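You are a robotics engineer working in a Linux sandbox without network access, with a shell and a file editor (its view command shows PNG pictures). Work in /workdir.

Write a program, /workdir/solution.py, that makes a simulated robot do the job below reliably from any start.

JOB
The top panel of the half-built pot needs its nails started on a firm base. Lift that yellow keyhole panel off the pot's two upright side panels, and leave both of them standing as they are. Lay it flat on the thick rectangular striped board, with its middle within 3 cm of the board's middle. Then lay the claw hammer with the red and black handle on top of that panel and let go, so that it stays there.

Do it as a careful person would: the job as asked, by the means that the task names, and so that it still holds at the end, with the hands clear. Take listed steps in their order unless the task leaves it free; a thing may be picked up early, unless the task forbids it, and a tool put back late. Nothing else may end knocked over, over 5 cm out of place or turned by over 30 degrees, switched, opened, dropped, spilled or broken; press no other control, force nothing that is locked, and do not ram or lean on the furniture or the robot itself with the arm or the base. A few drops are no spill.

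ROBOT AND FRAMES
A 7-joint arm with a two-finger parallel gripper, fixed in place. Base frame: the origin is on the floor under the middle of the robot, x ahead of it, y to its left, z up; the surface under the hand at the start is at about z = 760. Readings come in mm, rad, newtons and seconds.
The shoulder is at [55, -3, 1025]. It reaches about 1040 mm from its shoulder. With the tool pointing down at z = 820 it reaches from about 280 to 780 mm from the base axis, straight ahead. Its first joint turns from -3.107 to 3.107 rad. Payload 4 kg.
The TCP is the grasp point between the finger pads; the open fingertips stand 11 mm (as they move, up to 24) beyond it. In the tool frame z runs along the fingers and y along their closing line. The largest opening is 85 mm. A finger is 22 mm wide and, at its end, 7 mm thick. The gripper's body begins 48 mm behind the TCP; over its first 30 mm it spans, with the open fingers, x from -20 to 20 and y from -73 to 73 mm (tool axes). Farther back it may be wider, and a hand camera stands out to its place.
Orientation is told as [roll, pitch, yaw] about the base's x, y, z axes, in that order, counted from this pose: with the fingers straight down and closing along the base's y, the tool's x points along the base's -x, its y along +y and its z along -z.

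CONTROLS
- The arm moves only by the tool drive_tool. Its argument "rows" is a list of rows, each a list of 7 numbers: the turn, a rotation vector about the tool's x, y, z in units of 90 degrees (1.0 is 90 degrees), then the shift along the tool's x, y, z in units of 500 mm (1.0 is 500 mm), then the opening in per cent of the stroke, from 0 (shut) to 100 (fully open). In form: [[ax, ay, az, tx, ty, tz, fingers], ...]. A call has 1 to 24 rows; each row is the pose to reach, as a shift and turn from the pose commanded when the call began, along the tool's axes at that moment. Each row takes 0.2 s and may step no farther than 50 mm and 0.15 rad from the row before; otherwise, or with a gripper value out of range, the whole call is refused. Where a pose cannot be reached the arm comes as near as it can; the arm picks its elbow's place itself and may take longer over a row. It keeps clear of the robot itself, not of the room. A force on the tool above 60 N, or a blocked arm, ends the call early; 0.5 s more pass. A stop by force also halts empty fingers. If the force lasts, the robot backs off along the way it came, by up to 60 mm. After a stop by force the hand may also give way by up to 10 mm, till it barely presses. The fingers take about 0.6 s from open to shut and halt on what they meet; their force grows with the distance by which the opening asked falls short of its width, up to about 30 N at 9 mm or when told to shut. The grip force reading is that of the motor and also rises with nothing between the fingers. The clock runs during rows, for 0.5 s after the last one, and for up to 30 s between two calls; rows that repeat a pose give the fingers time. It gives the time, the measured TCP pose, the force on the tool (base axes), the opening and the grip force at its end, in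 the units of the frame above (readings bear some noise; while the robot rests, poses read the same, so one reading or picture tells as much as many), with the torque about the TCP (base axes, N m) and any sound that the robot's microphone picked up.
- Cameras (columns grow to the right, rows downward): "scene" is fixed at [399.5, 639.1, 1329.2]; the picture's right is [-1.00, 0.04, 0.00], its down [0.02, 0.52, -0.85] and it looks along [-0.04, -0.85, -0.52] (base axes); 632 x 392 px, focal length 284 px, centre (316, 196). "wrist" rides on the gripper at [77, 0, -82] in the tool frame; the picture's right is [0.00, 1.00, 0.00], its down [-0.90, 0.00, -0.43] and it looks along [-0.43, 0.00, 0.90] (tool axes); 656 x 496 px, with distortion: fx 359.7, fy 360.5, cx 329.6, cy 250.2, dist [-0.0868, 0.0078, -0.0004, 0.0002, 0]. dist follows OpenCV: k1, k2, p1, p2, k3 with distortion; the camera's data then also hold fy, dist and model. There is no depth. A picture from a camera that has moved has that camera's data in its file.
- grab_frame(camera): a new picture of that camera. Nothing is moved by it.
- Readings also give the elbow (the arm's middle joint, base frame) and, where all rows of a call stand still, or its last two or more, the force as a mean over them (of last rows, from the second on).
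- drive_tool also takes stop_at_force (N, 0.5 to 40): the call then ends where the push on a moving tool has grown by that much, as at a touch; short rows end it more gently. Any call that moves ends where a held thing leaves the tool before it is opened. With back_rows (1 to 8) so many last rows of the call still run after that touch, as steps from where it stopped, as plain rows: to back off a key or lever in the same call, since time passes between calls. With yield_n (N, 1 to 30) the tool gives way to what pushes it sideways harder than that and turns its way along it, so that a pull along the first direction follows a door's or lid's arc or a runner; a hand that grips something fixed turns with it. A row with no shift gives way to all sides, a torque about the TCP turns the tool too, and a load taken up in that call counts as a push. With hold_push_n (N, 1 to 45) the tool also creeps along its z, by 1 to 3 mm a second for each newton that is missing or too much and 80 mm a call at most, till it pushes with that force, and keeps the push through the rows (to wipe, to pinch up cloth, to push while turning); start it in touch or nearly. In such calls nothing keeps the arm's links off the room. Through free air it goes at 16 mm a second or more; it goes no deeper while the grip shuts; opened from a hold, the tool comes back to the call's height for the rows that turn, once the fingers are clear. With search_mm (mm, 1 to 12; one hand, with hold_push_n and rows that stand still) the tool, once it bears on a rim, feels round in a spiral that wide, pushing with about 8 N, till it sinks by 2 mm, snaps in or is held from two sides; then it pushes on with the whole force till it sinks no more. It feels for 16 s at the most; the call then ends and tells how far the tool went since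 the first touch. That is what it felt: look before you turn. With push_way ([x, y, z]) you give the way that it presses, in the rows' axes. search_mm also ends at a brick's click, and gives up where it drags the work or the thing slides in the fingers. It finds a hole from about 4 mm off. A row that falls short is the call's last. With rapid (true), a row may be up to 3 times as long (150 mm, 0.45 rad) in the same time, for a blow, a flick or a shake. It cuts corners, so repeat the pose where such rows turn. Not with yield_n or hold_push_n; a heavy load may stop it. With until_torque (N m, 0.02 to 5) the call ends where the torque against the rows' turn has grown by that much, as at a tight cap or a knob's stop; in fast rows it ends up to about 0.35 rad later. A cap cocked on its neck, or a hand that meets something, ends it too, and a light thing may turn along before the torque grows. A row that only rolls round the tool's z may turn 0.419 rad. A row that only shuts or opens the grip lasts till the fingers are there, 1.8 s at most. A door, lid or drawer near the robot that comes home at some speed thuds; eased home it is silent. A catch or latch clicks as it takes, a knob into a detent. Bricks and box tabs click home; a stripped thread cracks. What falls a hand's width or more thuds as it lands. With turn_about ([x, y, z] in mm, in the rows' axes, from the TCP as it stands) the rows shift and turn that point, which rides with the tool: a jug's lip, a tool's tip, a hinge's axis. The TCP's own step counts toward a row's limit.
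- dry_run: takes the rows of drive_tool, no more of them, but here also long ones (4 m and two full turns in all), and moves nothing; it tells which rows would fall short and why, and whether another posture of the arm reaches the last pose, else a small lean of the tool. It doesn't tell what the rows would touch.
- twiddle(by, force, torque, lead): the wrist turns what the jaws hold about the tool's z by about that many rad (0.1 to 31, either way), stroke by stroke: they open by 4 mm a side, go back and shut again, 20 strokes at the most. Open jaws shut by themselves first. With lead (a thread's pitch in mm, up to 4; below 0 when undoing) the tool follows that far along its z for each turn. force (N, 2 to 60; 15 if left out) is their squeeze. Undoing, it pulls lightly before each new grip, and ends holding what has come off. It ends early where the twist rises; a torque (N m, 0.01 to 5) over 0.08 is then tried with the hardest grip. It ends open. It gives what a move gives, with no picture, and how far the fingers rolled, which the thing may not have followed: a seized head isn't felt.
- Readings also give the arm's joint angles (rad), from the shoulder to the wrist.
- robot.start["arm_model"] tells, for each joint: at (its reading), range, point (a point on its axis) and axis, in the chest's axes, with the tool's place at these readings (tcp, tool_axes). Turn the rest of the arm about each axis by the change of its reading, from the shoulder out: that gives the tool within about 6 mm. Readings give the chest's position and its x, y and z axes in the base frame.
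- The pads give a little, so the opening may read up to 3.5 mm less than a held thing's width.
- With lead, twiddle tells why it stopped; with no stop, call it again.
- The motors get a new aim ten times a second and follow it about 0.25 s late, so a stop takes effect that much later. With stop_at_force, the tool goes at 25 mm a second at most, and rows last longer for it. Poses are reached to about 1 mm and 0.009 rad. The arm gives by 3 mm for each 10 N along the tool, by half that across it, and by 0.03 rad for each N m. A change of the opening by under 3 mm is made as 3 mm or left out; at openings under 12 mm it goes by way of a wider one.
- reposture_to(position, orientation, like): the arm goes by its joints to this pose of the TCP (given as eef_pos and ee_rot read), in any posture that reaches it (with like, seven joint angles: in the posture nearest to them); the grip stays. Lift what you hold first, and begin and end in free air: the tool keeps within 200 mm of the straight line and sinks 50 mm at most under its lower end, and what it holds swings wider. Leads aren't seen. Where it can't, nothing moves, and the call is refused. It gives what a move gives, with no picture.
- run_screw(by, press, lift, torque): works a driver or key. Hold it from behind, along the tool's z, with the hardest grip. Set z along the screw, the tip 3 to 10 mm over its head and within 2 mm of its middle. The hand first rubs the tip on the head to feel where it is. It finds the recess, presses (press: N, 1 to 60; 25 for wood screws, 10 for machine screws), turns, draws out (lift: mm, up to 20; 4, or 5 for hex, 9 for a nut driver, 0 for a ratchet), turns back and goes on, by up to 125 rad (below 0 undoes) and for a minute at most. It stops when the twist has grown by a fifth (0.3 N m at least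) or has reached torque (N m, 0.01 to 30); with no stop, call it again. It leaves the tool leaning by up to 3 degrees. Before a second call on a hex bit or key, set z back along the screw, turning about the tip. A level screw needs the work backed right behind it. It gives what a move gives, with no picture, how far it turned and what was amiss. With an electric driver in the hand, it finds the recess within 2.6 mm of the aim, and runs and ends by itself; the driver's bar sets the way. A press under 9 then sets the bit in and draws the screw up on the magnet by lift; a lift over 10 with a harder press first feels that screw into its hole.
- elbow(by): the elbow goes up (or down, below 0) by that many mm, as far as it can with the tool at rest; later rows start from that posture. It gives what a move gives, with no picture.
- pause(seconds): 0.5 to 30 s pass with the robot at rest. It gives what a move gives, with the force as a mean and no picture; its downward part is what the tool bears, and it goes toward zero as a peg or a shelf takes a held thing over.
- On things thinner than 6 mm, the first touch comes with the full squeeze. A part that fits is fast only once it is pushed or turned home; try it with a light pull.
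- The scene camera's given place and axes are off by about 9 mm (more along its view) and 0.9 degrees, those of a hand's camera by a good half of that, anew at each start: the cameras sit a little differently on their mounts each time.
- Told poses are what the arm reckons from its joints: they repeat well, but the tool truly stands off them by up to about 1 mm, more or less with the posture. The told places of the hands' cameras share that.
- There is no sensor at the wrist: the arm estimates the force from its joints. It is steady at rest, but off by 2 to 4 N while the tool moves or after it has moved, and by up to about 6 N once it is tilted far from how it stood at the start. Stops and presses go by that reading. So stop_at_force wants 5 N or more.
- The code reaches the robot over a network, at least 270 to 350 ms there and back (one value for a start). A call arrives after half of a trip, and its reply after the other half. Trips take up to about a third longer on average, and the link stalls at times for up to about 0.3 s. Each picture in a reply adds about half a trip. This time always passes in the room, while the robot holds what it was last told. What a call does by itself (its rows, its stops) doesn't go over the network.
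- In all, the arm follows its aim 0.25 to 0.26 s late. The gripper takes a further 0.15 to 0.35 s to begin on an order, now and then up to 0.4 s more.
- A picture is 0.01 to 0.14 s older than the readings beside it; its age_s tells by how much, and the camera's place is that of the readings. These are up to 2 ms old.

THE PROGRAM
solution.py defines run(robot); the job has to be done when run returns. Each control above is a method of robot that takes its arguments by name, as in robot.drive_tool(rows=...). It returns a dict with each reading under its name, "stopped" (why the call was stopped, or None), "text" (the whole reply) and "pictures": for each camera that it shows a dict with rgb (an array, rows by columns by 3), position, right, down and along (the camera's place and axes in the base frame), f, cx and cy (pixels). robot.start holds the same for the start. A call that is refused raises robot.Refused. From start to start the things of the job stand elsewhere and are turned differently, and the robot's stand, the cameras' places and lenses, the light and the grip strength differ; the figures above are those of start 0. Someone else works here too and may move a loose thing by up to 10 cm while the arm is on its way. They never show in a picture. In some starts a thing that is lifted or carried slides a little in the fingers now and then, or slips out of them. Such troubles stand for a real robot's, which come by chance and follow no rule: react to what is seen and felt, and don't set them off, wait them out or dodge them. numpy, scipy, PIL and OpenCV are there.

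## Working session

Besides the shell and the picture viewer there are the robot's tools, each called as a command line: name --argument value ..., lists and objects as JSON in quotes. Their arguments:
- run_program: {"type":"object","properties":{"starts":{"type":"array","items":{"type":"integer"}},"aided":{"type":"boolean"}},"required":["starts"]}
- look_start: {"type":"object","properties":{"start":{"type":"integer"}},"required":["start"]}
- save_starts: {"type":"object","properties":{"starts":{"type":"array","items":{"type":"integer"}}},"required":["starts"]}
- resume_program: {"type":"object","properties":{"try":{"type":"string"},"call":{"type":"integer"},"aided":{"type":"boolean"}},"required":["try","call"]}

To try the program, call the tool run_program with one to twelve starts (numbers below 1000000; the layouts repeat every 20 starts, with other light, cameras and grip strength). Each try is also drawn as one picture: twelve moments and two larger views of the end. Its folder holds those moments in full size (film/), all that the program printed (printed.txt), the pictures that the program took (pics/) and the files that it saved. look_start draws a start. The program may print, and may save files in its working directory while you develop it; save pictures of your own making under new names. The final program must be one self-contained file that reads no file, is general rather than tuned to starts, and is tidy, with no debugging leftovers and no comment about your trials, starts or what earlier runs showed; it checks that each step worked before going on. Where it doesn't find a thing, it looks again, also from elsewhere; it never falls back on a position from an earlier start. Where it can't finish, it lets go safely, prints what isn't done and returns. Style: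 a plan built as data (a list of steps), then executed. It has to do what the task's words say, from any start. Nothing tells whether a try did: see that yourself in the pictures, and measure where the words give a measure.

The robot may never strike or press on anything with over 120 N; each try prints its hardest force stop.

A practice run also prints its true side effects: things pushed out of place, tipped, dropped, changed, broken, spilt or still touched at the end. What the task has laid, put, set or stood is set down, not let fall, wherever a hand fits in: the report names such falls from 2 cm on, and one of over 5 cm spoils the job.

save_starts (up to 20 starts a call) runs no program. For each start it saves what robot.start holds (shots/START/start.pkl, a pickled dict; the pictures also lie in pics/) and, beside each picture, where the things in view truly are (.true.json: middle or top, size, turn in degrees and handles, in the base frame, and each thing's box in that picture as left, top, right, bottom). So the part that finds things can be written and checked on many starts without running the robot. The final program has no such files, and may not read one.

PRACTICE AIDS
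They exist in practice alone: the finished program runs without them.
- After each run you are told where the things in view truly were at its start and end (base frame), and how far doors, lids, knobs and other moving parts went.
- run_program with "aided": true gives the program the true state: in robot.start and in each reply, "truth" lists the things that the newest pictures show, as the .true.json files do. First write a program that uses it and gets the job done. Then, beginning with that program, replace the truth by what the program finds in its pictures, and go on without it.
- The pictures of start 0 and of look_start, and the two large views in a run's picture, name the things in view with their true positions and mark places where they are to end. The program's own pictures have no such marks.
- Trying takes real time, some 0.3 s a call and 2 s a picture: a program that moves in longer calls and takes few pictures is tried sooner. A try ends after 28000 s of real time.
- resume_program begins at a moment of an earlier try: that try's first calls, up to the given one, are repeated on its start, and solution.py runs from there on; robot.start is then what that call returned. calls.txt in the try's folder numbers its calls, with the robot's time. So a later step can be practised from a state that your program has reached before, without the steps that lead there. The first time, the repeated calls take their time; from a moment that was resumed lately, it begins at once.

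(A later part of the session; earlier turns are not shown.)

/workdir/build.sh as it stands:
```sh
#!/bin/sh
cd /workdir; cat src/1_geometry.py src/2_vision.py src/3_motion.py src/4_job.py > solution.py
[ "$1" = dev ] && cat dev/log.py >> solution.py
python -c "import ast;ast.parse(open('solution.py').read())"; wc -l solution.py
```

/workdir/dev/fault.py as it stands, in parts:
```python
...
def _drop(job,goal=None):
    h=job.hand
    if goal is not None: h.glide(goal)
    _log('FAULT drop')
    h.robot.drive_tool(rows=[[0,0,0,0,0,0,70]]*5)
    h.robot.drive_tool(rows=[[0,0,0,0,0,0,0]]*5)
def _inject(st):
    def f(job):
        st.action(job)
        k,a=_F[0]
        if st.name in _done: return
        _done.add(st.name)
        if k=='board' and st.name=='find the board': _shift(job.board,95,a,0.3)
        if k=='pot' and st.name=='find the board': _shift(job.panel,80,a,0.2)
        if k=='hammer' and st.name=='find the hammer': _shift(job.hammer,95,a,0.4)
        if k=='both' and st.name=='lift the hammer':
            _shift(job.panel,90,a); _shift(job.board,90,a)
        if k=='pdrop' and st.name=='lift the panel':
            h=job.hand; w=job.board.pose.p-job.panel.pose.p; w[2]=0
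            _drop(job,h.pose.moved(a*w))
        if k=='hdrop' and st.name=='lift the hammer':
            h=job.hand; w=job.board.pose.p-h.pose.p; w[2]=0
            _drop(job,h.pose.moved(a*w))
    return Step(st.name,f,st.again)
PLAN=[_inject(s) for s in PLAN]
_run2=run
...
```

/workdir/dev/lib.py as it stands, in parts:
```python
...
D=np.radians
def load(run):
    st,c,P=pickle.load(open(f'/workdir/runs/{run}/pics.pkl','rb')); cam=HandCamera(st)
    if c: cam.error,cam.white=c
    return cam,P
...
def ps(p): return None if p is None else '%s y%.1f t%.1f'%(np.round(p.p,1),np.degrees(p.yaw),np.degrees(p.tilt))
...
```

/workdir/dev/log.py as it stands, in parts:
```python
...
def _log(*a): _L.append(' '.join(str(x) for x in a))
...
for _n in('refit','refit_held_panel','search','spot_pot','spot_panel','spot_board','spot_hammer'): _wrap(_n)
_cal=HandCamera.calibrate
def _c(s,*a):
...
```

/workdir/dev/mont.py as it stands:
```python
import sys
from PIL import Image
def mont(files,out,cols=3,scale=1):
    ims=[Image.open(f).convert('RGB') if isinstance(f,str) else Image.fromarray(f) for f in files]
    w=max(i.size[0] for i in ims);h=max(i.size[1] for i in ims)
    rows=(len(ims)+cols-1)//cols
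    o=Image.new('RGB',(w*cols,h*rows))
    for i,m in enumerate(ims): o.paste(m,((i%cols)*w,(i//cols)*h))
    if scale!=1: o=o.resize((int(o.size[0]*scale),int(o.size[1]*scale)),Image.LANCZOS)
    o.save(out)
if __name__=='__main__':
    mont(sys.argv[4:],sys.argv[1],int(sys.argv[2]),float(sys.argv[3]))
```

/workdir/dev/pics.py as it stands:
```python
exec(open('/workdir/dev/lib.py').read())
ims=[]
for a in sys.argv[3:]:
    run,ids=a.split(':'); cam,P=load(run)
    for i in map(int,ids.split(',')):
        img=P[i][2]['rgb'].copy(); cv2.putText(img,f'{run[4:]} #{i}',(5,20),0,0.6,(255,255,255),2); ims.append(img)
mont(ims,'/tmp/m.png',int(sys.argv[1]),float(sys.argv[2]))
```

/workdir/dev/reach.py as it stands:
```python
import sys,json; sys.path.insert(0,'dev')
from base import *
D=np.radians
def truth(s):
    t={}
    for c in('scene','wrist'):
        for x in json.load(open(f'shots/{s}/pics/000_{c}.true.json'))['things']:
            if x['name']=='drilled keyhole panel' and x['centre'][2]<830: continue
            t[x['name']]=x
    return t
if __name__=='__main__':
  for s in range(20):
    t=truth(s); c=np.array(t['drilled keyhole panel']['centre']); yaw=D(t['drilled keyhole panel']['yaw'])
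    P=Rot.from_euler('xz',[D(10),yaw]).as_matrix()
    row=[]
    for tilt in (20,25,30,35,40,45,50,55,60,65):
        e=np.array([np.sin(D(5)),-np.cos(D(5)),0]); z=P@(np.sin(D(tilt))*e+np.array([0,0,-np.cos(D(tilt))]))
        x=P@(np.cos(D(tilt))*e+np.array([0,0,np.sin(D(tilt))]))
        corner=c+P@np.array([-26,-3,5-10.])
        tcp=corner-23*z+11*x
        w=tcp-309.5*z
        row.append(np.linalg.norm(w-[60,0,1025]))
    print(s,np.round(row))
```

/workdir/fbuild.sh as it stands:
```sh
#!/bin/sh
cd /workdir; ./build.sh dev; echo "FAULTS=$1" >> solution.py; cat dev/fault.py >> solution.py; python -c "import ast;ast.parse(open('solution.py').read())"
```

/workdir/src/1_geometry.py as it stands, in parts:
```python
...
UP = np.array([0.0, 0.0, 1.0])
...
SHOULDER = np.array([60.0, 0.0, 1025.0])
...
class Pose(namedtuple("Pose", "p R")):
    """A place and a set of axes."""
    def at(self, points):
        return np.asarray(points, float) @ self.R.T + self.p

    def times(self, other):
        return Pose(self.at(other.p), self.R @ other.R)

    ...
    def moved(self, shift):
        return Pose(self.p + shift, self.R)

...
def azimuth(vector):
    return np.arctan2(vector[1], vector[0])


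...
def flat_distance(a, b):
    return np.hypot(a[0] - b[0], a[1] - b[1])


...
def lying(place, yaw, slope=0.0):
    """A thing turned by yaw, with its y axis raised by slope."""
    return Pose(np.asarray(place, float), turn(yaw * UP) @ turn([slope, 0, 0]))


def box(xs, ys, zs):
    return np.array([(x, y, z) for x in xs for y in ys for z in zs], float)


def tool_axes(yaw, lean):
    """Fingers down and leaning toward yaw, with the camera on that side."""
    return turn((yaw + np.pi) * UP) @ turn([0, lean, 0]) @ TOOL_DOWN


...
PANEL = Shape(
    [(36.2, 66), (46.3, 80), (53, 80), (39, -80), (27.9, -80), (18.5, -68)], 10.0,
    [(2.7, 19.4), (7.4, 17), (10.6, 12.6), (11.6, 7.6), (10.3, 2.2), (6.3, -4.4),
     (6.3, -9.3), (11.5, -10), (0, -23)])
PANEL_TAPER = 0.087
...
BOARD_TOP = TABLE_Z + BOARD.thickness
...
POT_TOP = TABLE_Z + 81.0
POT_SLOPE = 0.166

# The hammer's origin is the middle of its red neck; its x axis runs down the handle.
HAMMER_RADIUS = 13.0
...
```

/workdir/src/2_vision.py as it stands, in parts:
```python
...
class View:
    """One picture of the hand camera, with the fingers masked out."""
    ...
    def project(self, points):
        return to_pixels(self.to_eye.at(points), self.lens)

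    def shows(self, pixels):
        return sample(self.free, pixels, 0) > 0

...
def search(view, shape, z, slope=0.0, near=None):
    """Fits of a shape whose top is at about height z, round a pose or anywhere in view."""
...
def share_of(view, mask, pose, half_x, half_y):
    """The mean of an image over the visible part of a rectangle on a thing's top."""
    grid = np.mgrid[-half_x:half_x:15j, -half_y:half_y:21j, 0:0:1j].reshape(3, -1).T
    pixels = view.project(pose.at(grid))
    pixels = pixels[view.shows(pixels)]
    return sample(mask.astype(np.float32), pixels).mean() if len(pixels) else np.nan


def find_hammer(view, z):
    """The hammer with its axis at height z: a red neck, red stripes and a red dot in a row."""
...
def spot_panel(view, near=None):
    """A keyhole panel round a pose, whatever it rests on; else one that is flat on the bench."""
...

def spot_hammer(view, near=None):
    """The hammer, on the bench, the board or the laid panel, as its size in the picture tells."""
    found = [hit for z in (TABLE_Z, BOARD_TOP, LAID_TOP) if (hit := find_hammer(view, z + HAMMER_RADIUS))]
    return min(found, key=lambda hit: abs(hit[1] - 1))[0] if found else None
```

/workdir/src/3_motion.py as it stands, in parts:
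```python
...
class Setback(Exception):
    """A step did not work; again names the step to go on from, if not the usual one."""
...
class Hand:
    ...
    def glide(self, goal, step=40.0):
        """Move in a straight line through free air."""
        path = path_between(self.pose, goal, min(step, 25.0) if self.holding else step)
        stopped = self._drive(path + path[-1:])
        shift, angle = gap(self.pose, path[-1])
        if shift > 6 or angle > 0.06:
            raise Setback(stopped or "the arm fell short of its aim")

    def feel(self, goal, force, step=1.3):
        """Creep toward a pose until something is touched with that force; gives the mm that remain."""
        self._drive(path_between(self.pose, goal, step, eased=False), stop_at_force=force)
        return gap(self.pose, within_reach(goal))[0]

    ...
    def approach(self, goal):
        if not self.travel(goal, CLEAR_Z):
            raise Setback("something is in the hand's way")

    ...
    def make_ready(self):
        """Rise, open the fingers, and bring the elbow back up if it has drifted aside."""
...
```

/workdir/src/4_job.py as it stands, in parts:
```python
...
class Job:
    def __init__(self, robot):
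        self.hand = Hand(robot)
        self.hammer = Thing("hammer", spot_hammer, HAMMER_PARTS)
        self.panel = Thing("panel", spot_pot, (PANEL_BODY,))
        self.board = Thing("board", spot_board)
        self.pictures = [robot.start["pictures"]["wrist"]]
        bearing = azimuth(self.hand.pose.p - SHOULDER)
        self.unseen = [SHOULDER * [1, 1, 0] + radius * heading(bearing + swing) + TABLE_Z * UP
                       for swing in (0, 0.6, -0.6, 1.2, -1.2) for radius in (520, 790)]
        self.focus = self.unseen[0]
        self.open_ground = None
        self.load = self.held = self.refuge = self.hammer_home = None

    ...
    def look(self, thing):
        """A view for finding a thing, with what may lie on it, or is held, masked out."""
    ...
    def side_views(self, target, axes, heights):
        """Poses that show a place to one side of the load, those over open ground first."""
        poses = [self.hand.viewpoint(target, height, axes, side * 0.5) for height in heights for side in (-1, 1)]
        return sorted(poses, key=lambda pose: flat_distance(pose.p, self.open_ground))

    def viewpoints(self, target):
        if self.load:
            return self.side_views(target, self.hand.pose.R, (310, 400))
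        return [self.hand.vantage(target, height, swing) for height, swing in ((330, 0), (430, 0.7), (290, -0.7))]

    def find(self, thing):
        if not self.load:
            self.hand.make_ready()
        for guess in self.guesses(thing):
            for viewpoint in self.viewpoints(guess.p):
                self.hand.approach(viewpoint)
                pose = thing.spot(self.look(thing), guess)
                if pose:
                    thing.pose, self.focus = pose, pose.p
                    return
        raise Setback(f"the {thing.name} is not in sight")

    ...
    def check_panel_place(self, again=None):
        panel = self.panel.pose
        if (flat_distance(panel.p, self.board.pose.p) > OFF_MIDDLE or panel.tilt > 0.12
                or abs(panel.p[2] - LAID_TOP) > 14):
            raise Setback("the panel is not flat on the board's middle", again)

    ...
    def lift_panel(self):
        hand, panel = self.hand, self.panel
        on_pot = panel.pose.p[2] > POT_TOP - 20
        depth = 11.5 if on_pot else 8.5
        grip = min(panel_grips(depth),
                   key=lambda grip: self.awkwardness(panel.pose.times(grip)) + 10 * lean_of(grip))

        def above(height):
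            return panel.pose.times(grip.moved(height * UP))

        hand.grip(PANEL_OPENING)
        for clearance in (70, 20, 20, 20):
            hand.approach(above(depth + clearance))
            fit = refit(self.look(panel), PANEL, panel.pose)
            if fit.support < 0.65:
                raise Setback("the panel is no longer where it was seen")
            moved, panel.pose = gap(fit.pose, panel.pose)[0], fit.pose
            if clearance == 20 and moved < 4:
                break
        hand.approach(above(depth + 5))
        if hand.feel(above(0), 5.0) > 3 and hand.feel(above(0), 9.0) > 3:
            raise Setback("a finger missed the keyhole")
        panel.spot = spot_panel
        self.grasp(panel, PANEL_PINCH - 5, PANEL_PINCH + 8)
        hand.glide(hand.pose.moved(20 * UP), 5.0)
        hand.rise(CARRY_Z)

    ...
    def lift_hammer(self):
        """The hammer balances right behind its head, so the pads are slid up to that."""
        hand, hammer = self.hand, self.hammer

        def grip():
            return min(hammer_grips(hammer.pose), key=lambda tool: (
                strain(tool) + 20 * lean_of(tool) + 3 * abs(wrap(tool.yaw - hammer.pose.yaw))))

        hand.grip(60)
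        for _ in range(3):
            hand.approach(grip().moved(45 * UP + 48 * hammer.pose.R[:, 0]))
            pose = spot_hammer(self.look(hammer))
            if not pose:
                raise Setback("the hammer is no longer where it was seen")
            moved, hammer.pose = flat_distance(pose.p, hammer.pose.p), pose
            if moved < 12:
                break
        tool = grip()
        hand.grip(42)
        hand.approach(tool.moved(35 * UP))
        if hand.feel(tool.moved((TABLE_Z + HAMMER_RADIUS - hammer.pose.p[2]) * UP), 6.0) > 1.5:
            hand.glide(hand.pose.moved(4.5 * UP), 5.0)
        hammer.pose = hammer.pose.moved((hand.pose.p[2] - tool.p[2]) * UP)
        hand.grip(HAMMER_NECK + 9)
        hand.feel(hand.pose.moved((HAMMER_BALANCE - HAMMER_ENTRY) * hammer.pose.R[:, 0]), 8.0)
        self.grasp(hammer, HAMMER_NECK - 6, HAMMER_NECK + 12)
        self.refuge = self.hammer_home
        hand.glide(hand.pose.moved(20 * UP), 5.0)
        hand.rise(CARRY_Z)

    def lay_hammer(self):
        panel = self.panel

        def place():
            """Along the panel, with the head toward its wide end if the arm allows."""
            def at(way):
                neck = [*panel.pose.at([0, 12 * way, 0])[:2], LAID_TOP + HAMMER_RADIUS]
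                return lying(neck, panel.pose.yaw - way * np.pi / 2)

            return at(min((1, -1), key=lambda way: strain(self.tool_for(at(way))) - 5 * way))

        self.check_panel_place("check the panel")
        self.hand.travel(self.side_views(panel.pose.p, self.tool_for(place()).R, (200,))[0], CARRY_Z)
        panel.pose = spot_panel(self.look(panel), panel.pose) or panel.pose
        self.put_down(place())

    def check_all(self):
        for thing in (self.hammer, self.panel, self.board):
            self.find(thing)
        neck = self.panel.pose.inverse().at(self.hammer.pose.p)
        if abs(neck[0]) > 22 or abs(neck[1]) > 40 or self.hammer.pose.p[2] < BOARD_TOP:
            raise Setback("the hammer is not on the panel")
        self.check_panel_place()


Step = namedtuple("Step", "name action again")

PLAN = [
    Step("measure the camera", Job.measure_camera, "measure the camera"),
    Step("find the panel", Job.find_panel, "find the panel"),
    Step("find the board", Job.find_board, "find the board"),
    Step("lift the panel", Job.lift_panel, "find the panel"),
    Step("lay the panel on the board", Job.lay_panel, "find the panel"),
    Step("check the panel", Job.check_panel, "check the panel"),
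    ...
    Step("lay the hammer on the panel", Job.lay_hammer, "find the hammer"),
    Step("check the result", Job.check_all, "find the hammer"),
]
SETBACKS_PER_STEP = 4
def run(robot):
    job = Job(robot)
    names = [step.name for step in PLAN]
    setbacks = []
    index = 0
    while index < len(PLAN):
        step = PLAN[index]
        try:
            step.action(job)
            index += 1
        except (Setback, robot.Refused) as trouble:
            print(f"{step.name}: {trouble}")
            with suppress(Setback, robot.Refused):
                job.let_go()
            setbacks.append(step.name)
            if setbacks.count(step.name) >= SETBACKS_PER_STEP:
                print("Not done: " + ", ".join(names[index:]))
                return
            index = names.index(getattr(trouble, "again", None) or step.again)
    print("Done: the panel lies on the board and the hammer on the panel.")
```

View /workdir/runs/013_start6/film.png

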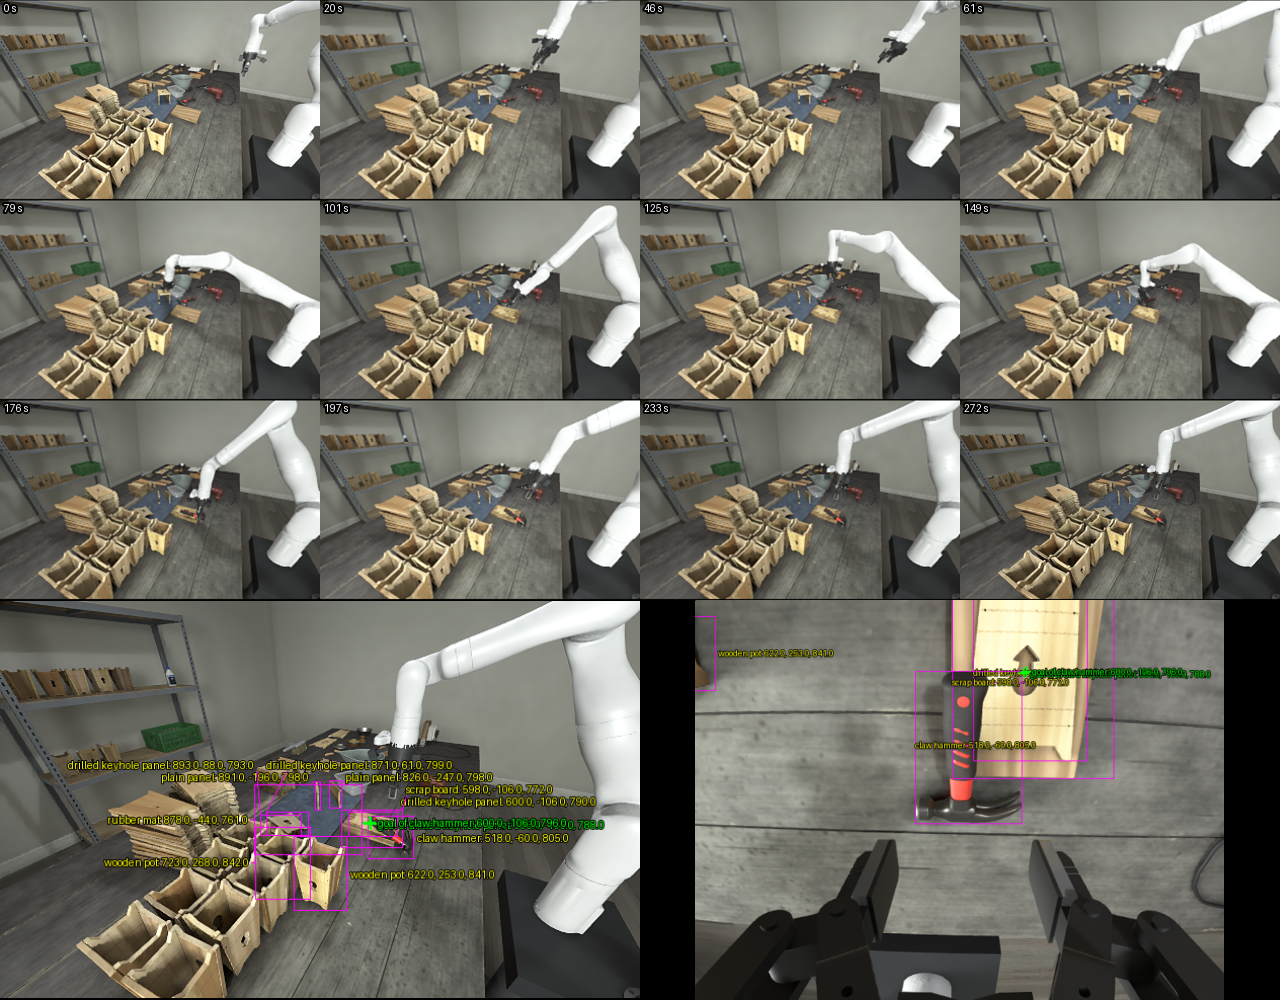

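```bash
cd /workdir && cat dev/lib.py && python dev/sum.py 013 && python dev/pics.py 3 0.7 013_start0:12,13,14 013_start6:17 013_start1:9,10,11,12 013_start5:12 && grep -n "pic\|spot_\|STEP\|FAULT" runs/013_start1/log.txt runs/013_start5/log.txt | cut -c1-150 | sed -n 1,110p
```

```text
import glob,pickle,sys,time,json
sys.path.insert(0,'/workdir/dev')
exec(''.join(open(f).read() for f in sorted(glob.glob('/workdir/src/[1234]*.py'))))
from mont import mont
from reach import truth
D=np.radians
def load(run):
    st,c,P=pickle.load(open(f'/workdir/runs/{run}/pics.pkl','rb')); cam=HandCamera(st)
    if c: cam.error,cam.white=c
    return cam,P
def draw(v,img,shape,pose,col):
    pts,_=rim_points(v,shape,pose)
    for p in v.project(pose.at(pts)): cv2.circle(img,tuple(int(round(x)) for x in p),1,col,-1)
def ps(p): return None if p is None else '%s y%.1f t%.1f'%(np.round(p.p,1),np.degrees(p.yaw),np.degrees(p.tilt))
def fs(f): return '%s s%.2f/%.2f'%(ps(f.pose),f.support,f.seen)
def tpose(truth,name,near=None):
    ts=[t for t in truth if t['name']==name]
    if near is not None: ts.sort(key=lambda t:flat_distance(t['centre'],near))
    t=ts[0]; c=np.array(t['centre'],float); a=D(t['yaw'])
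    if 'hammer' in name: return lying(c-30*heading(a)+8*heading(a+np.pi/2),a)
    return lying(c+[0,0,5 if 'panel' in name else 13],a)
013_start0 28 pics; lay the panel on the board: refit s0.45/0.57; lay the panel on the board: refit_held_panel s0.89/0.33; lay the panel on the board: refit_held_panel s0.84/0.33; lay the panel on the board: stopped in row 12: the held thing left the tool; the commanded pose is now the measured on ; lay the panel on the board Setback('it slipped out of the fingers'); find the panel: refit s0.14/1.00; hang 6
013_start1 20 pics; lay the panel on the board: refit s0.00/0.49; hang 3
013_start2 18 pics; lift the panel: refit s0.00/0.78; lift the panel Setback('the panel is no longer where it was seen'); hang 5
013_start3 17 pics; lift the hammer Setback('the hammer is no longer where it was seen'); hang 3
013_start4 17 pics; lift the hammer Setback('the hammer is no longer where it was seen'); hang 3
013_start5 21 pics; hang 3; lay the hammer on the panel: refit s0.47/1.00
013_start6 31 pics; hang 3; lay the hammer on the panel: refit s0.18/0.98; check the result: refit s0.23/0.55; check the result Setback('the hammer is not on the panel'); lift the hammer Setback('the hammer is no longer where it was seen'); lift the hammer Setback('the hammer is no longer where it was seen'); lift the hammer Setback('the hammer is no longer where it was seen'); lift the hammer Setback('the hammer is no longer where it was seen')
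013_start7 23 pics; lay the panel on the board Setback('it slipped out of the fingers'); find the panel: refit s0.29/1.00; find the panel: refit s0.31/1.00; find the panel: refit s0.28/1.00; hang 2
013_start8 22 pics; lay the panel on the board Setback('it slipped out of the fingers'); find the panel: refit s0.21/1.00; hang 3
013_start9 17 pics; lay the hammer on the panel Setback('it slipped out of the fingers'); find the hammer #64: cl moved (643, -188, 773)->(653, -203, 773); hang 2
013_start10 17 pics; lay the hammer on the panel Setback('it slipped out of the fingers'); find the hammer #64: cl moved (643, -388, 773)->(562, -280, 773); hang 1
013_start11 17 pics; lay the hammer on the panel Setback('it slipped out of the fingers'); hang 12
runs/013_start1/log.txt:1:STEP measure the camera
runs/013_start1/log.txt:5:  #4 pic0 dr[812, -227, 836] y38.0 t10 sc[510, -35, 772] y22.0 t0 cl[593, -288, 773] y-123.0 t3 pl[841, -196, 798] y123.0 t9
runs/013_start1/log.txt:7:  #6 pic1 dr[812, -227, 836] y38.0 t10 sc[510, -35, 772] y22.0 t0 cl[593, -288, 773] y-123.0 t3 pl[841, -196, 798] y123.0 t9
runs/013_start1/log.txt:9:STEP find the panel
runs/013_start1/log.txt:11:    spot_pot None
runs/013_start1/log.txt:13:    spot_pot None
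runs/013_start1/log.txt:15:  #8 pic2 dr[812, -227, 836] y38.0 t10 sc[510, -35, 772] y22.0 t0 cl[593, -288, 773] y-123.0 t3 pl[841, -196, 798] y123.0 t
runs/013_start1/log.txt:17:    spot_pot None
runs/013_start1/log.txt:19:  #10 pic3 dr[812, -227, 836] y38.0 t10 sc[510, -35, 772] y22.0 t0 cl[593, -288, 773] y-123.0 t3 pl[841, -196, 798] y123.0 
runs/013_start1/log.txt:21:    spot_pot None
runs/013_start1/log.txt:23:  #12 pic4 dr[812, -227, 836] y38.0 t10 sc[510, -35, 772] y22.0 t0 cl[593, -288, 773] y-123.0 t3 pl[841, -196, 798] y123.0 
runs/013_start1/log.txt:25:    spot_pot [ 813.1 -222.7  844.4] y38.0 t7.9
runs/013_start1/log.txt:27:  #14 pic5 dr[812, -227, 836] y38.0 t10 sc[510, -35, 772] y22.0 t0 cl[593, -288, 773] y-123.0 t3 pl[841, -196, 798] y123.0 
runs/013_start1/log.txt:29:    spot_pot [ 814.3 -225.2  842.6] y38.0 t9.3
runs/013_start1/log.txt:30:STEP find the board
runs/013_start1/log.txt:32:    spot_board [511.4 -30.5 785. ] y21.5 t0.0
runs/013_start1/log.txt:34:  #16 pic6 dr[812, -227, 836] y38.0 t10 sc[510, -35, 772] y22.0 t0 cl[593, -288, 773] y-123.0 t3 pl[841, -196, 798] y123.0 
runs/013_start1/log.txt:36:    spot_board [511.8 -33.  785. ] y21.5 t0.0
runs/013_start1/log.txt:37:FAULT shift board 95 3.0
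runs/013_start1/log.txt:38:STEP lift the panel
runs/013_start1/log.txt:42:  #20 pic7 dr[812, -227, 836] y38.0 t10 sc[510, -35, 772] y22.0 t0 cl[593, -288, 773] y-123.0 t3 pl[841, -196, 798] y123.0 
runs/013_start1/log.txt:45:  #22 pic8 dr[812, -227, 836] y38.0 t10 sc[510, -35, 772] y22.0 t0 cl[593, -288, 773] y-123.0 t3 pl[841, -196, 798] y123.0 
runs/013_start1/log.txt:52:STEP lay the panel on the board
runs/013_start1/log.txt:56:  #31 pic9 sc[510, -35, 772] y22.0 t0 cl[593, -288, 773] y-123.0 t3 pl[841, -196, 798] y123.0 t90 pl[776, -247, 798] y133.0
runs/013_start1/log.txt:61:  #34 pic10 dr[302, -186, 972] y-156.0 t0 sc[510, -35, 772] y22.0 t0 cl[593, -288, 773] y-123.0 t3 pl[841, -196, 798] y123.
runs/013_start1/log.txt:64:    spot_board [508.4 -32.8 785. ] y21.2 t0.0
runs/013_start1/log.txt:67:  #37 pic11 dr[511, -40, 801] y-159.0 t0 sc[510, -35, 772] y22.0 t0 cl[593, -288, 773] y-123.0 t3 pl[841, -196, 798] y123.0
runs/013_start1/log.txt:74:STEP check the panel
runs/013_start1/log.txt:81:  #48 pic12 dr[510, -34, 790] y-157.0 t0 sc[510, -35, 772] y22.0 t0 cl[593, -288, 773] y-123.0 t3 pl[841, -196, 798] y123.0
runs/013_start1/log.txt:83:    spot_panel [511.7 -31.8 794.5] y-157.5 t0.4
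runs/013_start1/log.txt:86:  #51 pic13 dr[510, -34, 790] y-157.0 t0 sc[510, -35, 772] y22.0 t0 cl[593, -288, 773] y-123.0 t3 pl[841, -196, 798] y123.0
runs/013_start1/log.txt:88:    spot_board [512.1 -32.9 785. ] y21.5 t0.0
runs/013_start1/log.txt:89:STEP find the hammer
runs/013_start1/log.txt:90:    spot_hammer None
runs/013_start1/log.txt:91:    spot_hammer None
runs/013_start1/log.txt:92:    spot_hammer None
runs/013_start1/log.txt:93:    spot_hammer [ 615.  -265.4  773. ] y-122.7 t0.0
runs/013_start1/log.txt:95:  #53 pic14 dr[510, -34, 790] y-157.0 t0 sc[510, -35, 772] y22.0 t0 cl[593, -288, 773] y-123.0 t3 pl[841, -196, 798] y123.0
runs/013_start1/log.txt:96:    spot_hammer [ 615.7 -266.7  773. ] y-123.5 t0.0
runs/013_start1/log.txt:97:STEP lift the hammer
runs/013_start1/log.txt:103:  #59 pic15 dr[510, -34, 790] y-157.0 t0 sc[510, -35, 772] y22.0 t0 cl[593, -288, 773] y-123.0 t3 pl[841, -196, 798] y123.
runs/013_start1/log.txt:104:    spot_hammer [ 614.9 -267.4  773. ] y-123.8 t0.0
runs/013_start1/log.txt:114:STEP lay the hammer on the panel
runs/013_start1/log.txt:118:  #72 pic16 dr[510, -34, 790] y-157.0 t0 sc[510, -35, 772] y22.0 t0 cl[420, -47, 898] y111.0 t3 pl[841, -196, 798] y123.0 
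runs/013_start1/log.txt:120:    spot_panel [508.6 -32.2 795.2] y-157.6 t0.5
runs/013_start1/log.txt:126:STEP check the result
runs/013_start1/log.txt:133:  #84 pic17 dr[510, -34, 790] y-157.0 t0 sc[510, -35, 772] y22.0 t0 cl[512, -19, 807] y111.0 t1 pl[841, -196, 798] y123.0 
runs/013_start1/log.txt:134:    spot_hammer [516.7 -46.4 808. ] y110.0 t0.0
runs/013_start1/log.txt:137:  #87 pic18 dr[510, -34, 790] y-157.0 t0 sc[510, -35, 772] y22.0 t0 cl[512, -19, 807] y111.0 t1 pl[841, -196, 798] y123.0 
runs/013_start1/log.txt:139:    spot_panel [511.4 -31.4 793.9] y-157.4 t2.9
runs/013_start1/log.txt:141:  #89 pic19 dr[510, -34, 790] y-157.0 t0 sc[510, -35, 772] y22.0 t0 cl[512, -19, 807] y111.0 t1 pl[841, -196, 798] y123.0 
runs/013_start1/log.txt:143:    spot_board [511.8 -32.9 785. ] y21.5 t0.0
runs/013_start5/log.txt:1:STEP measure the camera
runs/013_start5/log.txt:5:  #4 pic0 dr[812, -177, 836] y38.0 t10 sc[448, 100, 772] y104.0 t0 cl[593, -238, 773] y-123.0 t3 pl[841, -146, 798] y123.0 t
runs/013_start5/log.txt:7:  #6 pic1 dr[812, -177, 836] y38.0 t10 sc[448, 100, 772] y104.0 t0 cl[593, -238, 773] y-123.0 t3 pl[841, -146, 798] y123.0 t
runs/013_start5/log.txt:9:STEP find the panel
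runs/013_start5/log.txt:11:    spot_pot None
runs/013_start5/log.txt:13:    spot_pot None
runs/013_start5/log.txt:15:  #8 pic2 dr[812, -177, 836] y38.0 t10 sc[448, 100, 772] y104.0 t0 cl[593, -238, 773] y-123.0 t3 pl[841, -146, 798] y123.0 
runs/013_start5/log.txt:17:    spot_pot None
runs/013_start5/log.txt:19:  #10 pic3 dr[812, -177, 836] y38.0 t10 sc[448, 100, 772] y104.0 t0 cl[593, -238, 773] y-123.0 t3 pl[841, -146, 798] y123.0
runs/013_start5/log.txt:21:    spot_pot None
runs/013_start5/log.txt:23:  #12 pic4 dr[812, -177, 836] y38.0 t10 sc[448, 100, 772] y104.0 t0 cl[593, -238, 773] y-123.0 t3 pl[841, -146, 798] y123.0
runs/013_start5/log.txt:25:    spot_pot None
runs/013_start5/log.txt:27:  #14 pic5 dr[812, -177, 836] y38.0 t10 sc[448, 100, 772] y104.0 t0 cl[593, -238, 773] y-123.0 t3 pl[841, -146, 798] y123.0
runs/013_start5/log.txt:29:    spot_pot None
runs/013_start5/log.txt:31:  #16 pic6 dr[812, -177, 836] y38.0 t10 sc[448, 100, 772] y104.0 t0 cl[593, -238, 773] y-123.0 t3 pl[841, -146, 798] y123.0
runs/013_start5/log.txt:33:    spot_pot None
runs/013_start5/log.txt:36:  #19 pic7 dr[812, -177, 836] y38.0 t10 sc[448, 100, 772] y104.0 t0 cl[593, -238, 773] y-123.0 t3 pl[841, -146, 798] y123.0
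runs/013_start5/log.txt:38:    spot_pot [ 813.7 -178.   842.2] y37.8 t9.4
runs/013_start5/log.txt:40:  #21 pic8 dr[812, -177, 836] y38.0 t10 sc[448, 100, 772] y104.0 t0 cl[593, -238, 773] y-123.0 t3 pl[841, -146, 798] y123.0
runs/013_start5/log.txt:42:    spot_pot [ 813.9 -177.   842. ] y37.9 t9.5
runs/013_start5/log.txt:43:STEP find the board
runs/013_start5/log.txt:45:    spot_board None
runs/013_start5/log.txt:47:    spot_board None
runs/013_start5/log.txt:49:    spot_board [450.3  98.8 785. ] y103.8 t0.0
runs/013_start5/log.txt:51:  #23 pic9 dr[812, -177, 836] y38.0 t10 sc[448, 100, 772] y104.0 t0 cl[593, -238, 773] y-123.0 t3 pl[841, -146, 798] y123.0
runs/013_start5/log.txt:53:    spot_board [449.7 100.9 785. ] y103.9 t0.0
runs/013_start5/log.txt:54:STEP lift the panel
runs/013_start5/log.txt:58:  #27 pic10 dr[812, -177, 836] y38.0 t10 sc[448, 100, 772] y104.0 t0 cl[593, -238, 773] y-123.0 t3 pl[841, -146, 798] y123.
runs/013_start5/log.txt:61:  #29 pic11 dr[812, -177, 836] y38.0 t10 sc[448, 100, 772] y104.0 t0 cl[593, -238, 773] y-123.0 t3 pl[841, -146, 798] y123.
runs/013_start5/log.txt:68:STEP lay the panel on the board
runs/013_start5/log.txt:72:  #38 pic12 dr[440, 98, 799] y106.0 t2 sc[448, 100, 772] y104.0 t0 cl[593, -238, 773] y-123.0 t3 pl[841, -146, 798] y123.0 
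runs/013_start5/log.txt:79:STEP check the panel
runs/013_start5/log.txt:85:  #48 pic13 dr[450, 100, 790] y104.0 t0 sc[448, 100, 772] y104.0 t0 cl[593, -238, 773] y-123.0 t3 pl[841, -146, 798] y123.0
runs/013_start5/log.txt:87:    spot_panel [451.  100.8 793.6] y104.1 t0.7
runs/013_start5/log.txt:89:  #50 pic14 dr[450, 100, 790] y104.0 t0 sc[448, 100, 772] y104.0 t0 cl[593, -238, 773] y-123.0 t3 pl[841, -146, 798] y123.0
runs/013_start5/log.txt:91:    spot_board [449.6 100.7 785. ] y103.9 t0.0
runs/013_start5/log.txt:92:STEP find the hammer
runs/013_start5/log.txt:93:    spot_hammer [ 614.8 -219.4  773. ] y-122.7 t0.0
runs/013_start5/log.txt:95:  #52 pic15 dr[450, 100, 790] y104.0 t0 sc[448, 100, 772] y104.0 t0 cl[593, -238, 773] y-123.0 t3 pl[841, -146, 798] y123.0
runs/013_start5/log.txt:96:    spot_hammer [ 615.2 -218.2  773. ] y-123.6 t0.0
runs/013_start5/log.txt:97:STEP lift the hammer
runs/013_start5/log.txt:103:  #58 pic16 dr[450, 100, 790] y104.0 t0 sc[448, 100, 772] y104.0 t0 cl[593, -238, 773] y-123.0 t3 pl[841, -146, 798] y123.
runs/013_start5/log.txt:104:    spot_hammer [ 615.4 -218.   773. ] y-124.0 t0.0
runs/013_start5/log.txt:114:FAULT shift panel 90 0.3
runs/013_start5/log.txt:115:FAULT shift board 90 0.3
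runs/013_start5/log.txt:116:STEP lay the hammer on the panel
runs/013_start5/log.txt:119:  #70 pic17 dr[450, 100, 790] y104.0 t0 sc[448, 100, 772] y104.0 t0 cl[582, 25, 898] y13.0 t3 pl[841, -146, 798] y123.0 t9
runs/013_start5/log.txt:124:    spot_panel [449.9 101.9 793.3] y103.9 t0.7
runs/013_start5/log.txt:130:STEP check the result
runs/013_start5/log.txt:134:  #79 pic18 dr[450, 100, 790] y104.0 t0 sc[448, 100, 772] y104.0 t0 cl[462, 96, 807] y12.0 t1 pl[841, -146, 798] y123.0 t9
runs/013_start5/log.txt:135:    spot_hammer [434.6  98.2 808. ] y11.5 t0.0
runs/013_start5/log.txt:137:  #81 pic19 dr[450, 100, 790] y104.0 t0 sc[448, 100, 772] y104.0 t0 cl[462, 96, 807] y12.0 t1 pl[841, -146, 798] y123.0 t9
runs/013_start5/log.txt:139:    spot_panel [450.8 100.7 794.2] y104.2 t0.7
runs/013_start5/log.txt:141:  #83 pic20 dr[450, 100, 790] y104.0 t0 sc[448, 100, 772] y104.0 t0 cl[462, 96, 807] y12.0 t1 pl[841, -146, 798] y123.0 t9
runs/013_start5/log.txt:143:    spot_board [448.9 100.9 785. ] y103.9 t0.0
```

View /tmp/m.png

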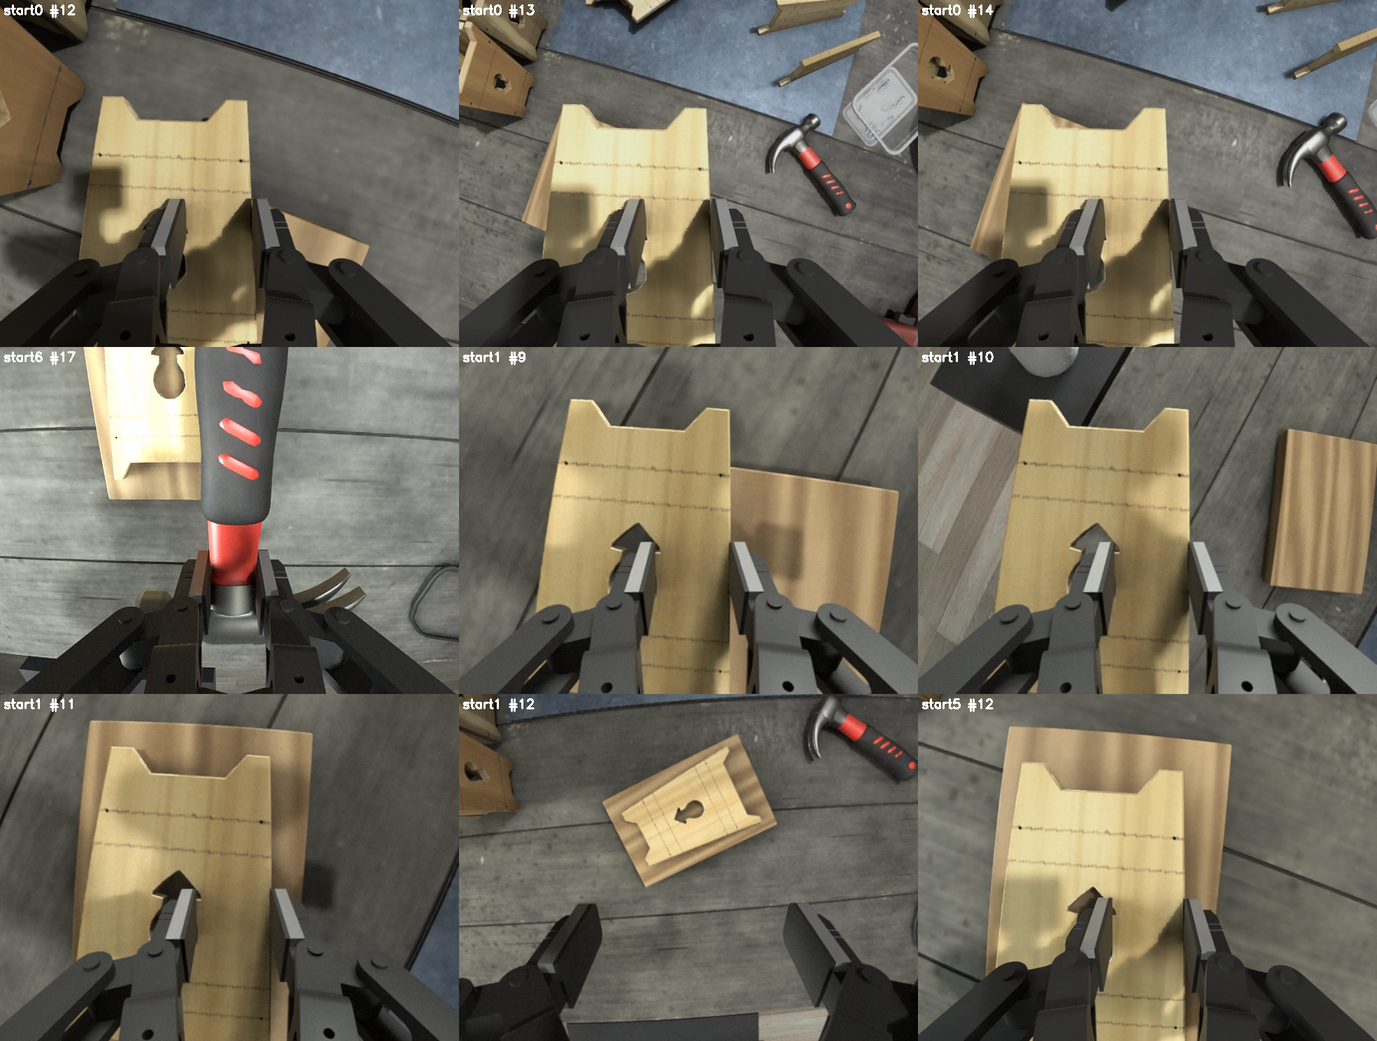

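```bash
cd /workdir && python dev/pics.py 3 0.7 013_start6:21,22,23,24,25,27 && cat > /tmp/t.py <<'E'
exec(open('/workdir/dev/lib.py').read())
cam,P=load('013_start6')
for i in (18,21,22,23,24,25,27):
    v=View(P[i][2],cam,P[i][1])
    print(i,'eye',v.eye.p.round(0))
    for z in (773,785,798,808,820):
        h=find_hammer(v,z); print('   ',z,h and (ps(h[0]),round(h[1],2)))
E
python /tmp/t.py
```

```text
18 eye [ 491.  -50. 1132.]
    773 ('[491.8 -52.6 773. ] y0.3 t0.0', np.float64(1.07))
    785 ('[491.8 -52.5 785. ] y0.3 t0.0', np.float64(1.03))
    798 ('[491.8 -52.4 798. ] y0.3 t0.0', np.float64(0.99))
    808 ('[491.8 -52.4 808. ] y0.3 t0.0', np.float64(0.96))
    820 ('[491.7 -52.3 820. ] y0.3 t0.0', np.float64(0.92))
21 eye [ 466.  -47. 1127.]
    773 ('[493.3 -53.  773. ] y-0.0 t0.0', np.float64(1.11))
    785 ('[492.4 -52.8 785. ] y-0.0 t0.0', np.float64(1.07))
    798 ('[491.3 -52.6 798. ] y-0.0 t0.0', np.float64(1.03))
    808 ('[490.5 -52.4 808. ] y-0.0 t0.0', np.float64(1.0))
    820 ('[489.6 -52.2 820. ] y-0.0 t0.0', np.float64(0.96))
22 eye [603. -52. 956.]
    773 ('[475.9 -51.8 773. ] y-0.1 t0.0', np.float64(0.89))
    785 None
    798 None
    808 None
    820 None
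23 eye [588. -51. 921.]
    773 None
    785 None
    798 None
    808 None
    820 None
24 eye [ 499.  -55. 1103.]
    773 ('[490.9 -52.5 773. ] y1.0 t0.0', np.float64(1.08))
    785 ('[491.2 -52.6 785. ] y1.0 t0.0', np.float64(1.04))
    798 ('[491.6 -52.7 798. ] y1.0 t0.0', np.float64(0.99))
    808 ('[491.8 -52.8 808. ] y1.0 t0.0', np.float64(0.96))
    820 ('[492.1 -52.9 820. ] y1.0 t0.0', np.float64(0.92))
25 eye [603. -50. 947.]
    773 None
    785 None
    798 None
    808 None
    820 None
27 eye [603. -51. 956.]
    773 ('[476.1 -51.9 773. ] y-0.4 t0.0', np.float64(0.89))
    785 None
    798 None
    808 None
    820 None
```

View /tmp/m.png

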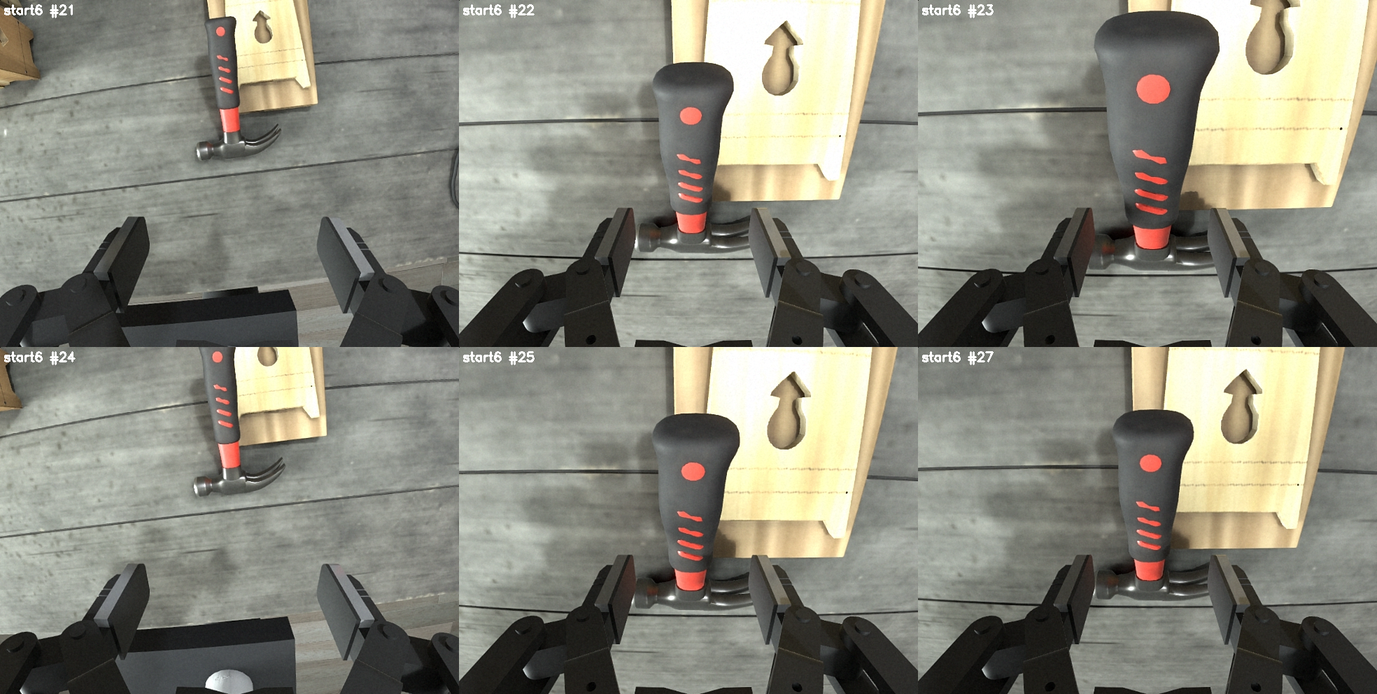

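```bash
cd /workdir && cp -r src /tmp/src_v012 && python - <<'E'
import re
def sub(path,a,b):
    s=open(path).read(); assert s.count(a)==1,(path,a,s.count(a)); open(path,'w').write(s.replace(a,b))
J='src/4_job.py'
sub(J,'''        """Poses that show a place to one side of the load, those over open ground first."""
        poses = [self.hand.viewpoint(target, height, axes, side * 0.5) for height in heights for side in (-1, 1)]
        return sorted(poses, key=lambda pose: flat_distance(pose.p, self.open_ground))
''','''        """Poses that show a place beside the load, low ones and those over open ground first."""
        sides = [side for side in (-0.5, 0.5) if side * self.held.p[1] < 7]
        return [pose for height in heights
                for pose in sorted((self.hand.viewpoint(target, height, axes, side) for side in sides),
                                   key=lambda pose: flat_distance(pose.p, self.open_ground))]
''')
sub(J,'(310, 400))','(310, 400, 470))')
sub(J,'    def find(self, thing):\n','    def find(self, thing, again=None):\n')
sub(J,'raise Setback(f"the {thing.name} is not in sight")','raise Setback(f"the {thing.name} is not in sight", again)')
sub(J,'''        panel.pose = spot_panel(self.look(panel), panel.pose) or panel.pose
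''','''        pose = spot_panel(self.look(panel), panel.pose)
        if pose:
            panel.pose = pose
        else:
            self.find(panel, "check the panel")
''')
sub(J,'''        hand.grip(60)
        for _ in range(3):
            hand.approach(grip().moved(45 * UP + 48 * hammer.pose.R[:, 0]))
            pose = spot_hammer(self.look(hammer))
            if not pose:
                raise Setback("the hammer is no longer where it was seen")
            moved, hammer.pose = flat_distance(pose.p, hammer.pose.p), pose
            if moved < 12:
                break
''','''        flat_on_bench = hammer.pose.p[2] < BOARD_TOP
        if flat_on_bench:
            hand.grip(60)
            hand.approach(grip().moved(45 * UP + 48 * hammer.pose.R[:, 0]))
            pose = spot_hammer(self.look(hammer))
            if not pose or flat_distance(pose.p, hammer.pose.p) > 20:
                raise Setback("the hammer is no longer where it was seen")
            hammer.pose = pose
''')
sub(J,'self.load = self.held = self.refuge = self.hammer_home = None','self.load = self.held = self.refuge = None\n        self.pot = self.hammer_home = None')
sub(J,'''        panel.spot = spot_panel
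''','''        panel.spot = spot_panel
        self.pot = self.pot or panel.pose
''')
sub(J,'''        self.check_panel_place()


Step =''','''        self.check_panel_place()

    def check_side_panels(self):
        for viewpoint in self.viewpoints(self.pot.p):
            self.hand.approach(viewpoint)
            if side_panels_stand(self.hand.look(), self.pot):
                return
        raise Setback("the side panels do not both stand where they stood")


Step =''')
sub(J,'''    Step("check the result", Job.check_all, "find the hammer"),
''','''    Step("check the pile", Job.check_pile, "find the hammer"),
    Step("check the side panels", Job.check_side_panels, "check the side panels"),
''')
sub(J,'def check_all(self)','def check_pile(self)')
sub(J,'print("Done: the panel lies on the board and the hammer on the panel.")','print("Done: the panel lies on the board, the hammer on the panel, and the side panels stand.")')
sub('src/2_vision.py','''def spot_hammer(view, near=None):''','''def side_panels_stand(view, pot):
    """Seen from above, each is a narrow strip of wood under where the panel's long edge was."""
    def wood(side, offset):
        strip = lying([side * POT_HALF_WIDTH + offset, 0, -PANEL.thickness], -side * PANEL_TAPER)
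        return share_of(view, view.wood, pot.times(strip), 2, 55)

    return all(wood(side, 0) > 0.7 and min(wood(side, -14), wood(side, 14)) < 0.3 for side in (-1, 1))


def spot_hammer(view, near=None):''')
sub('src/1_geometry.py','POT_SLOPE = 0.166\n','POT_SLOPE = 0.166\nPOT_HALF_WIDTH = 41.0\n')
E
./build.sh; cat > dev/t_side.py <<'E'
exec(open('/workdir/dev/lib.py').read())
import re
for pre in sys.argv[1:]:
  for d in sorted(glob.glob(f'/workdir/runs/{pre}*')):
    run=d.split('/')[-1]
    try: cam,P=load(run)
    except Exception as e: continue
    L=open(d+'/log.txt').read()
    m=re.search(r'STEP lift the panel.*?refit \[([^\]]*)\] y(\S+) t(\S+) s(0\.9|1)',L,re.S)
    if not m: continue
    pot=lying([float(x) for x in m[1].split()],D(float(m[2])),D(float(m[3])))
    out=[]
    for i,(st,w,pic,tr) in enumerate(P):
        if st in('measure the camera','find the panel','find the board','lift the panel') and i<12: continue
        v=View(pic,cam,w)
        c=v.project(pot.at(box((-55,55),(-55,55),(-10,))))
        if not v.shows(c).all() or st.startswith('lay'): continue
        def wood(side, offset):
            strip = lying([side * 41 + offset, 0, -PANEL.thickness], -side * PANEL_TAPER)
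            return share_of(v, v.wood, pot.times(strip), 2, 55)
        tl=[t['tilt'] for t in tr or [] if t['name']=='plain panel']
        out.append(f"#{i} {side_panels_stand(v,pot)} {tl} "+' '.join('%.1f/%.1f/%.1f'%(wood(s,-14),wood(s,0),wood(s,14)) for s in(-1,1)))
    print(run,' | '.join(out[:3]))
E
python dev/t_side.py 009 011 012 013 | cut -c1-200
```

```text
1091 solution.py
009_start10 
009_start11 
009_start14 
009_start15 
009_start16 
009_start17 
009_start18 
009_start19 
009_start6 
009_start7 
009_start8 
009_start9 
011_start10 
011_start11 
011_start12 
011_start15 
011_start19 
011_start9 
012_start100 
012_start101 
012_start102 
012_start103 
012_start104 
012_start105 
012_start106 
012_start107 
012_start108 
012_start114 
012_start116 
012_start117 
013_start0 
013_start1 
013_start10 
013_start11 
013_start2 
013_start3 
013_start4 
013_start5 
013_start6 
013_start7 
013_start8 
013_start9 
```

```bash
cd /workdir && python - <<'E'
s=open('dev/fault.py').read()
s=s.replace("""    return Step(st.name,f,st.again)
""","""        if k=='knock' and st.name=='check the pile':
            h=job.hand; side,way=a
            ax=tool_axes(azimuth(job.pot.p-SHOULDER),0.35)
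            h.grip(4)
            h.approach(Pose(job.pot.at([41*side-way*32,0,0])+[0,0,0],ax))
            h.feel(Pose(job.pot.at([41*side+way*22,0,0]),ax),20.0,step=4.0)
            h.make_ready()
        if k=='hedge' and st.name=='lift the hammer':
            h=job.hand; b=job.board.pose; d=a
            ham=h.pose.times(job.held)
            way=np.array([np.cos(ham.yaw),np.sin(ham.yaw),0])
            loc=b.R.T@way; reach=min(65/max(abs(loc[0]),1e-3),100/max(abs(loc[1]),1e-3))
            goal=b.p-way*d*(reach+12); goal[2]=h.pose.p[2]
            h.glide(Pose(goal,h.pose.R)); _drop(job,h.pose.moved(-60*UP))
    return Step(st.name,f,st.again)
""")
open('dev/fault.py','w').write(s)
s=open('dev/log.py').read()
s=s.replace("_cal=HandCamera","""_sps=side_panels_stand
def side_panels_stand(v,pot):
    w=lambda s,o: share_of(v,v.wood,pot.times(lying([s*41+o,0,-10],-s*PANEL_TAPER)),2,55)
    r=_sps(v,pot); _log('    sides',r,' '.join('%.2f/%.2f/%.2f'%(w(s,-14),w(s,0),w(s,14)) for s in(-1,1))); return r
_cal=HandCamera""",1)
open('dev/log.py','w').write(s)
E
./fbuild.sh "{0:('board',0.5),6:('both',2.5),5:('both',-1.5),12:('board',-2.0),13:('board',1.6),14:('knock',(1,1)),15:('knock',(-1,1)),16:('hedge',1),17:('hedge',-1),18:('hedge',1),19:('pdrop',0.72),7:('pdrop',0.3)}"
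```

```text
1137 solution.py
```

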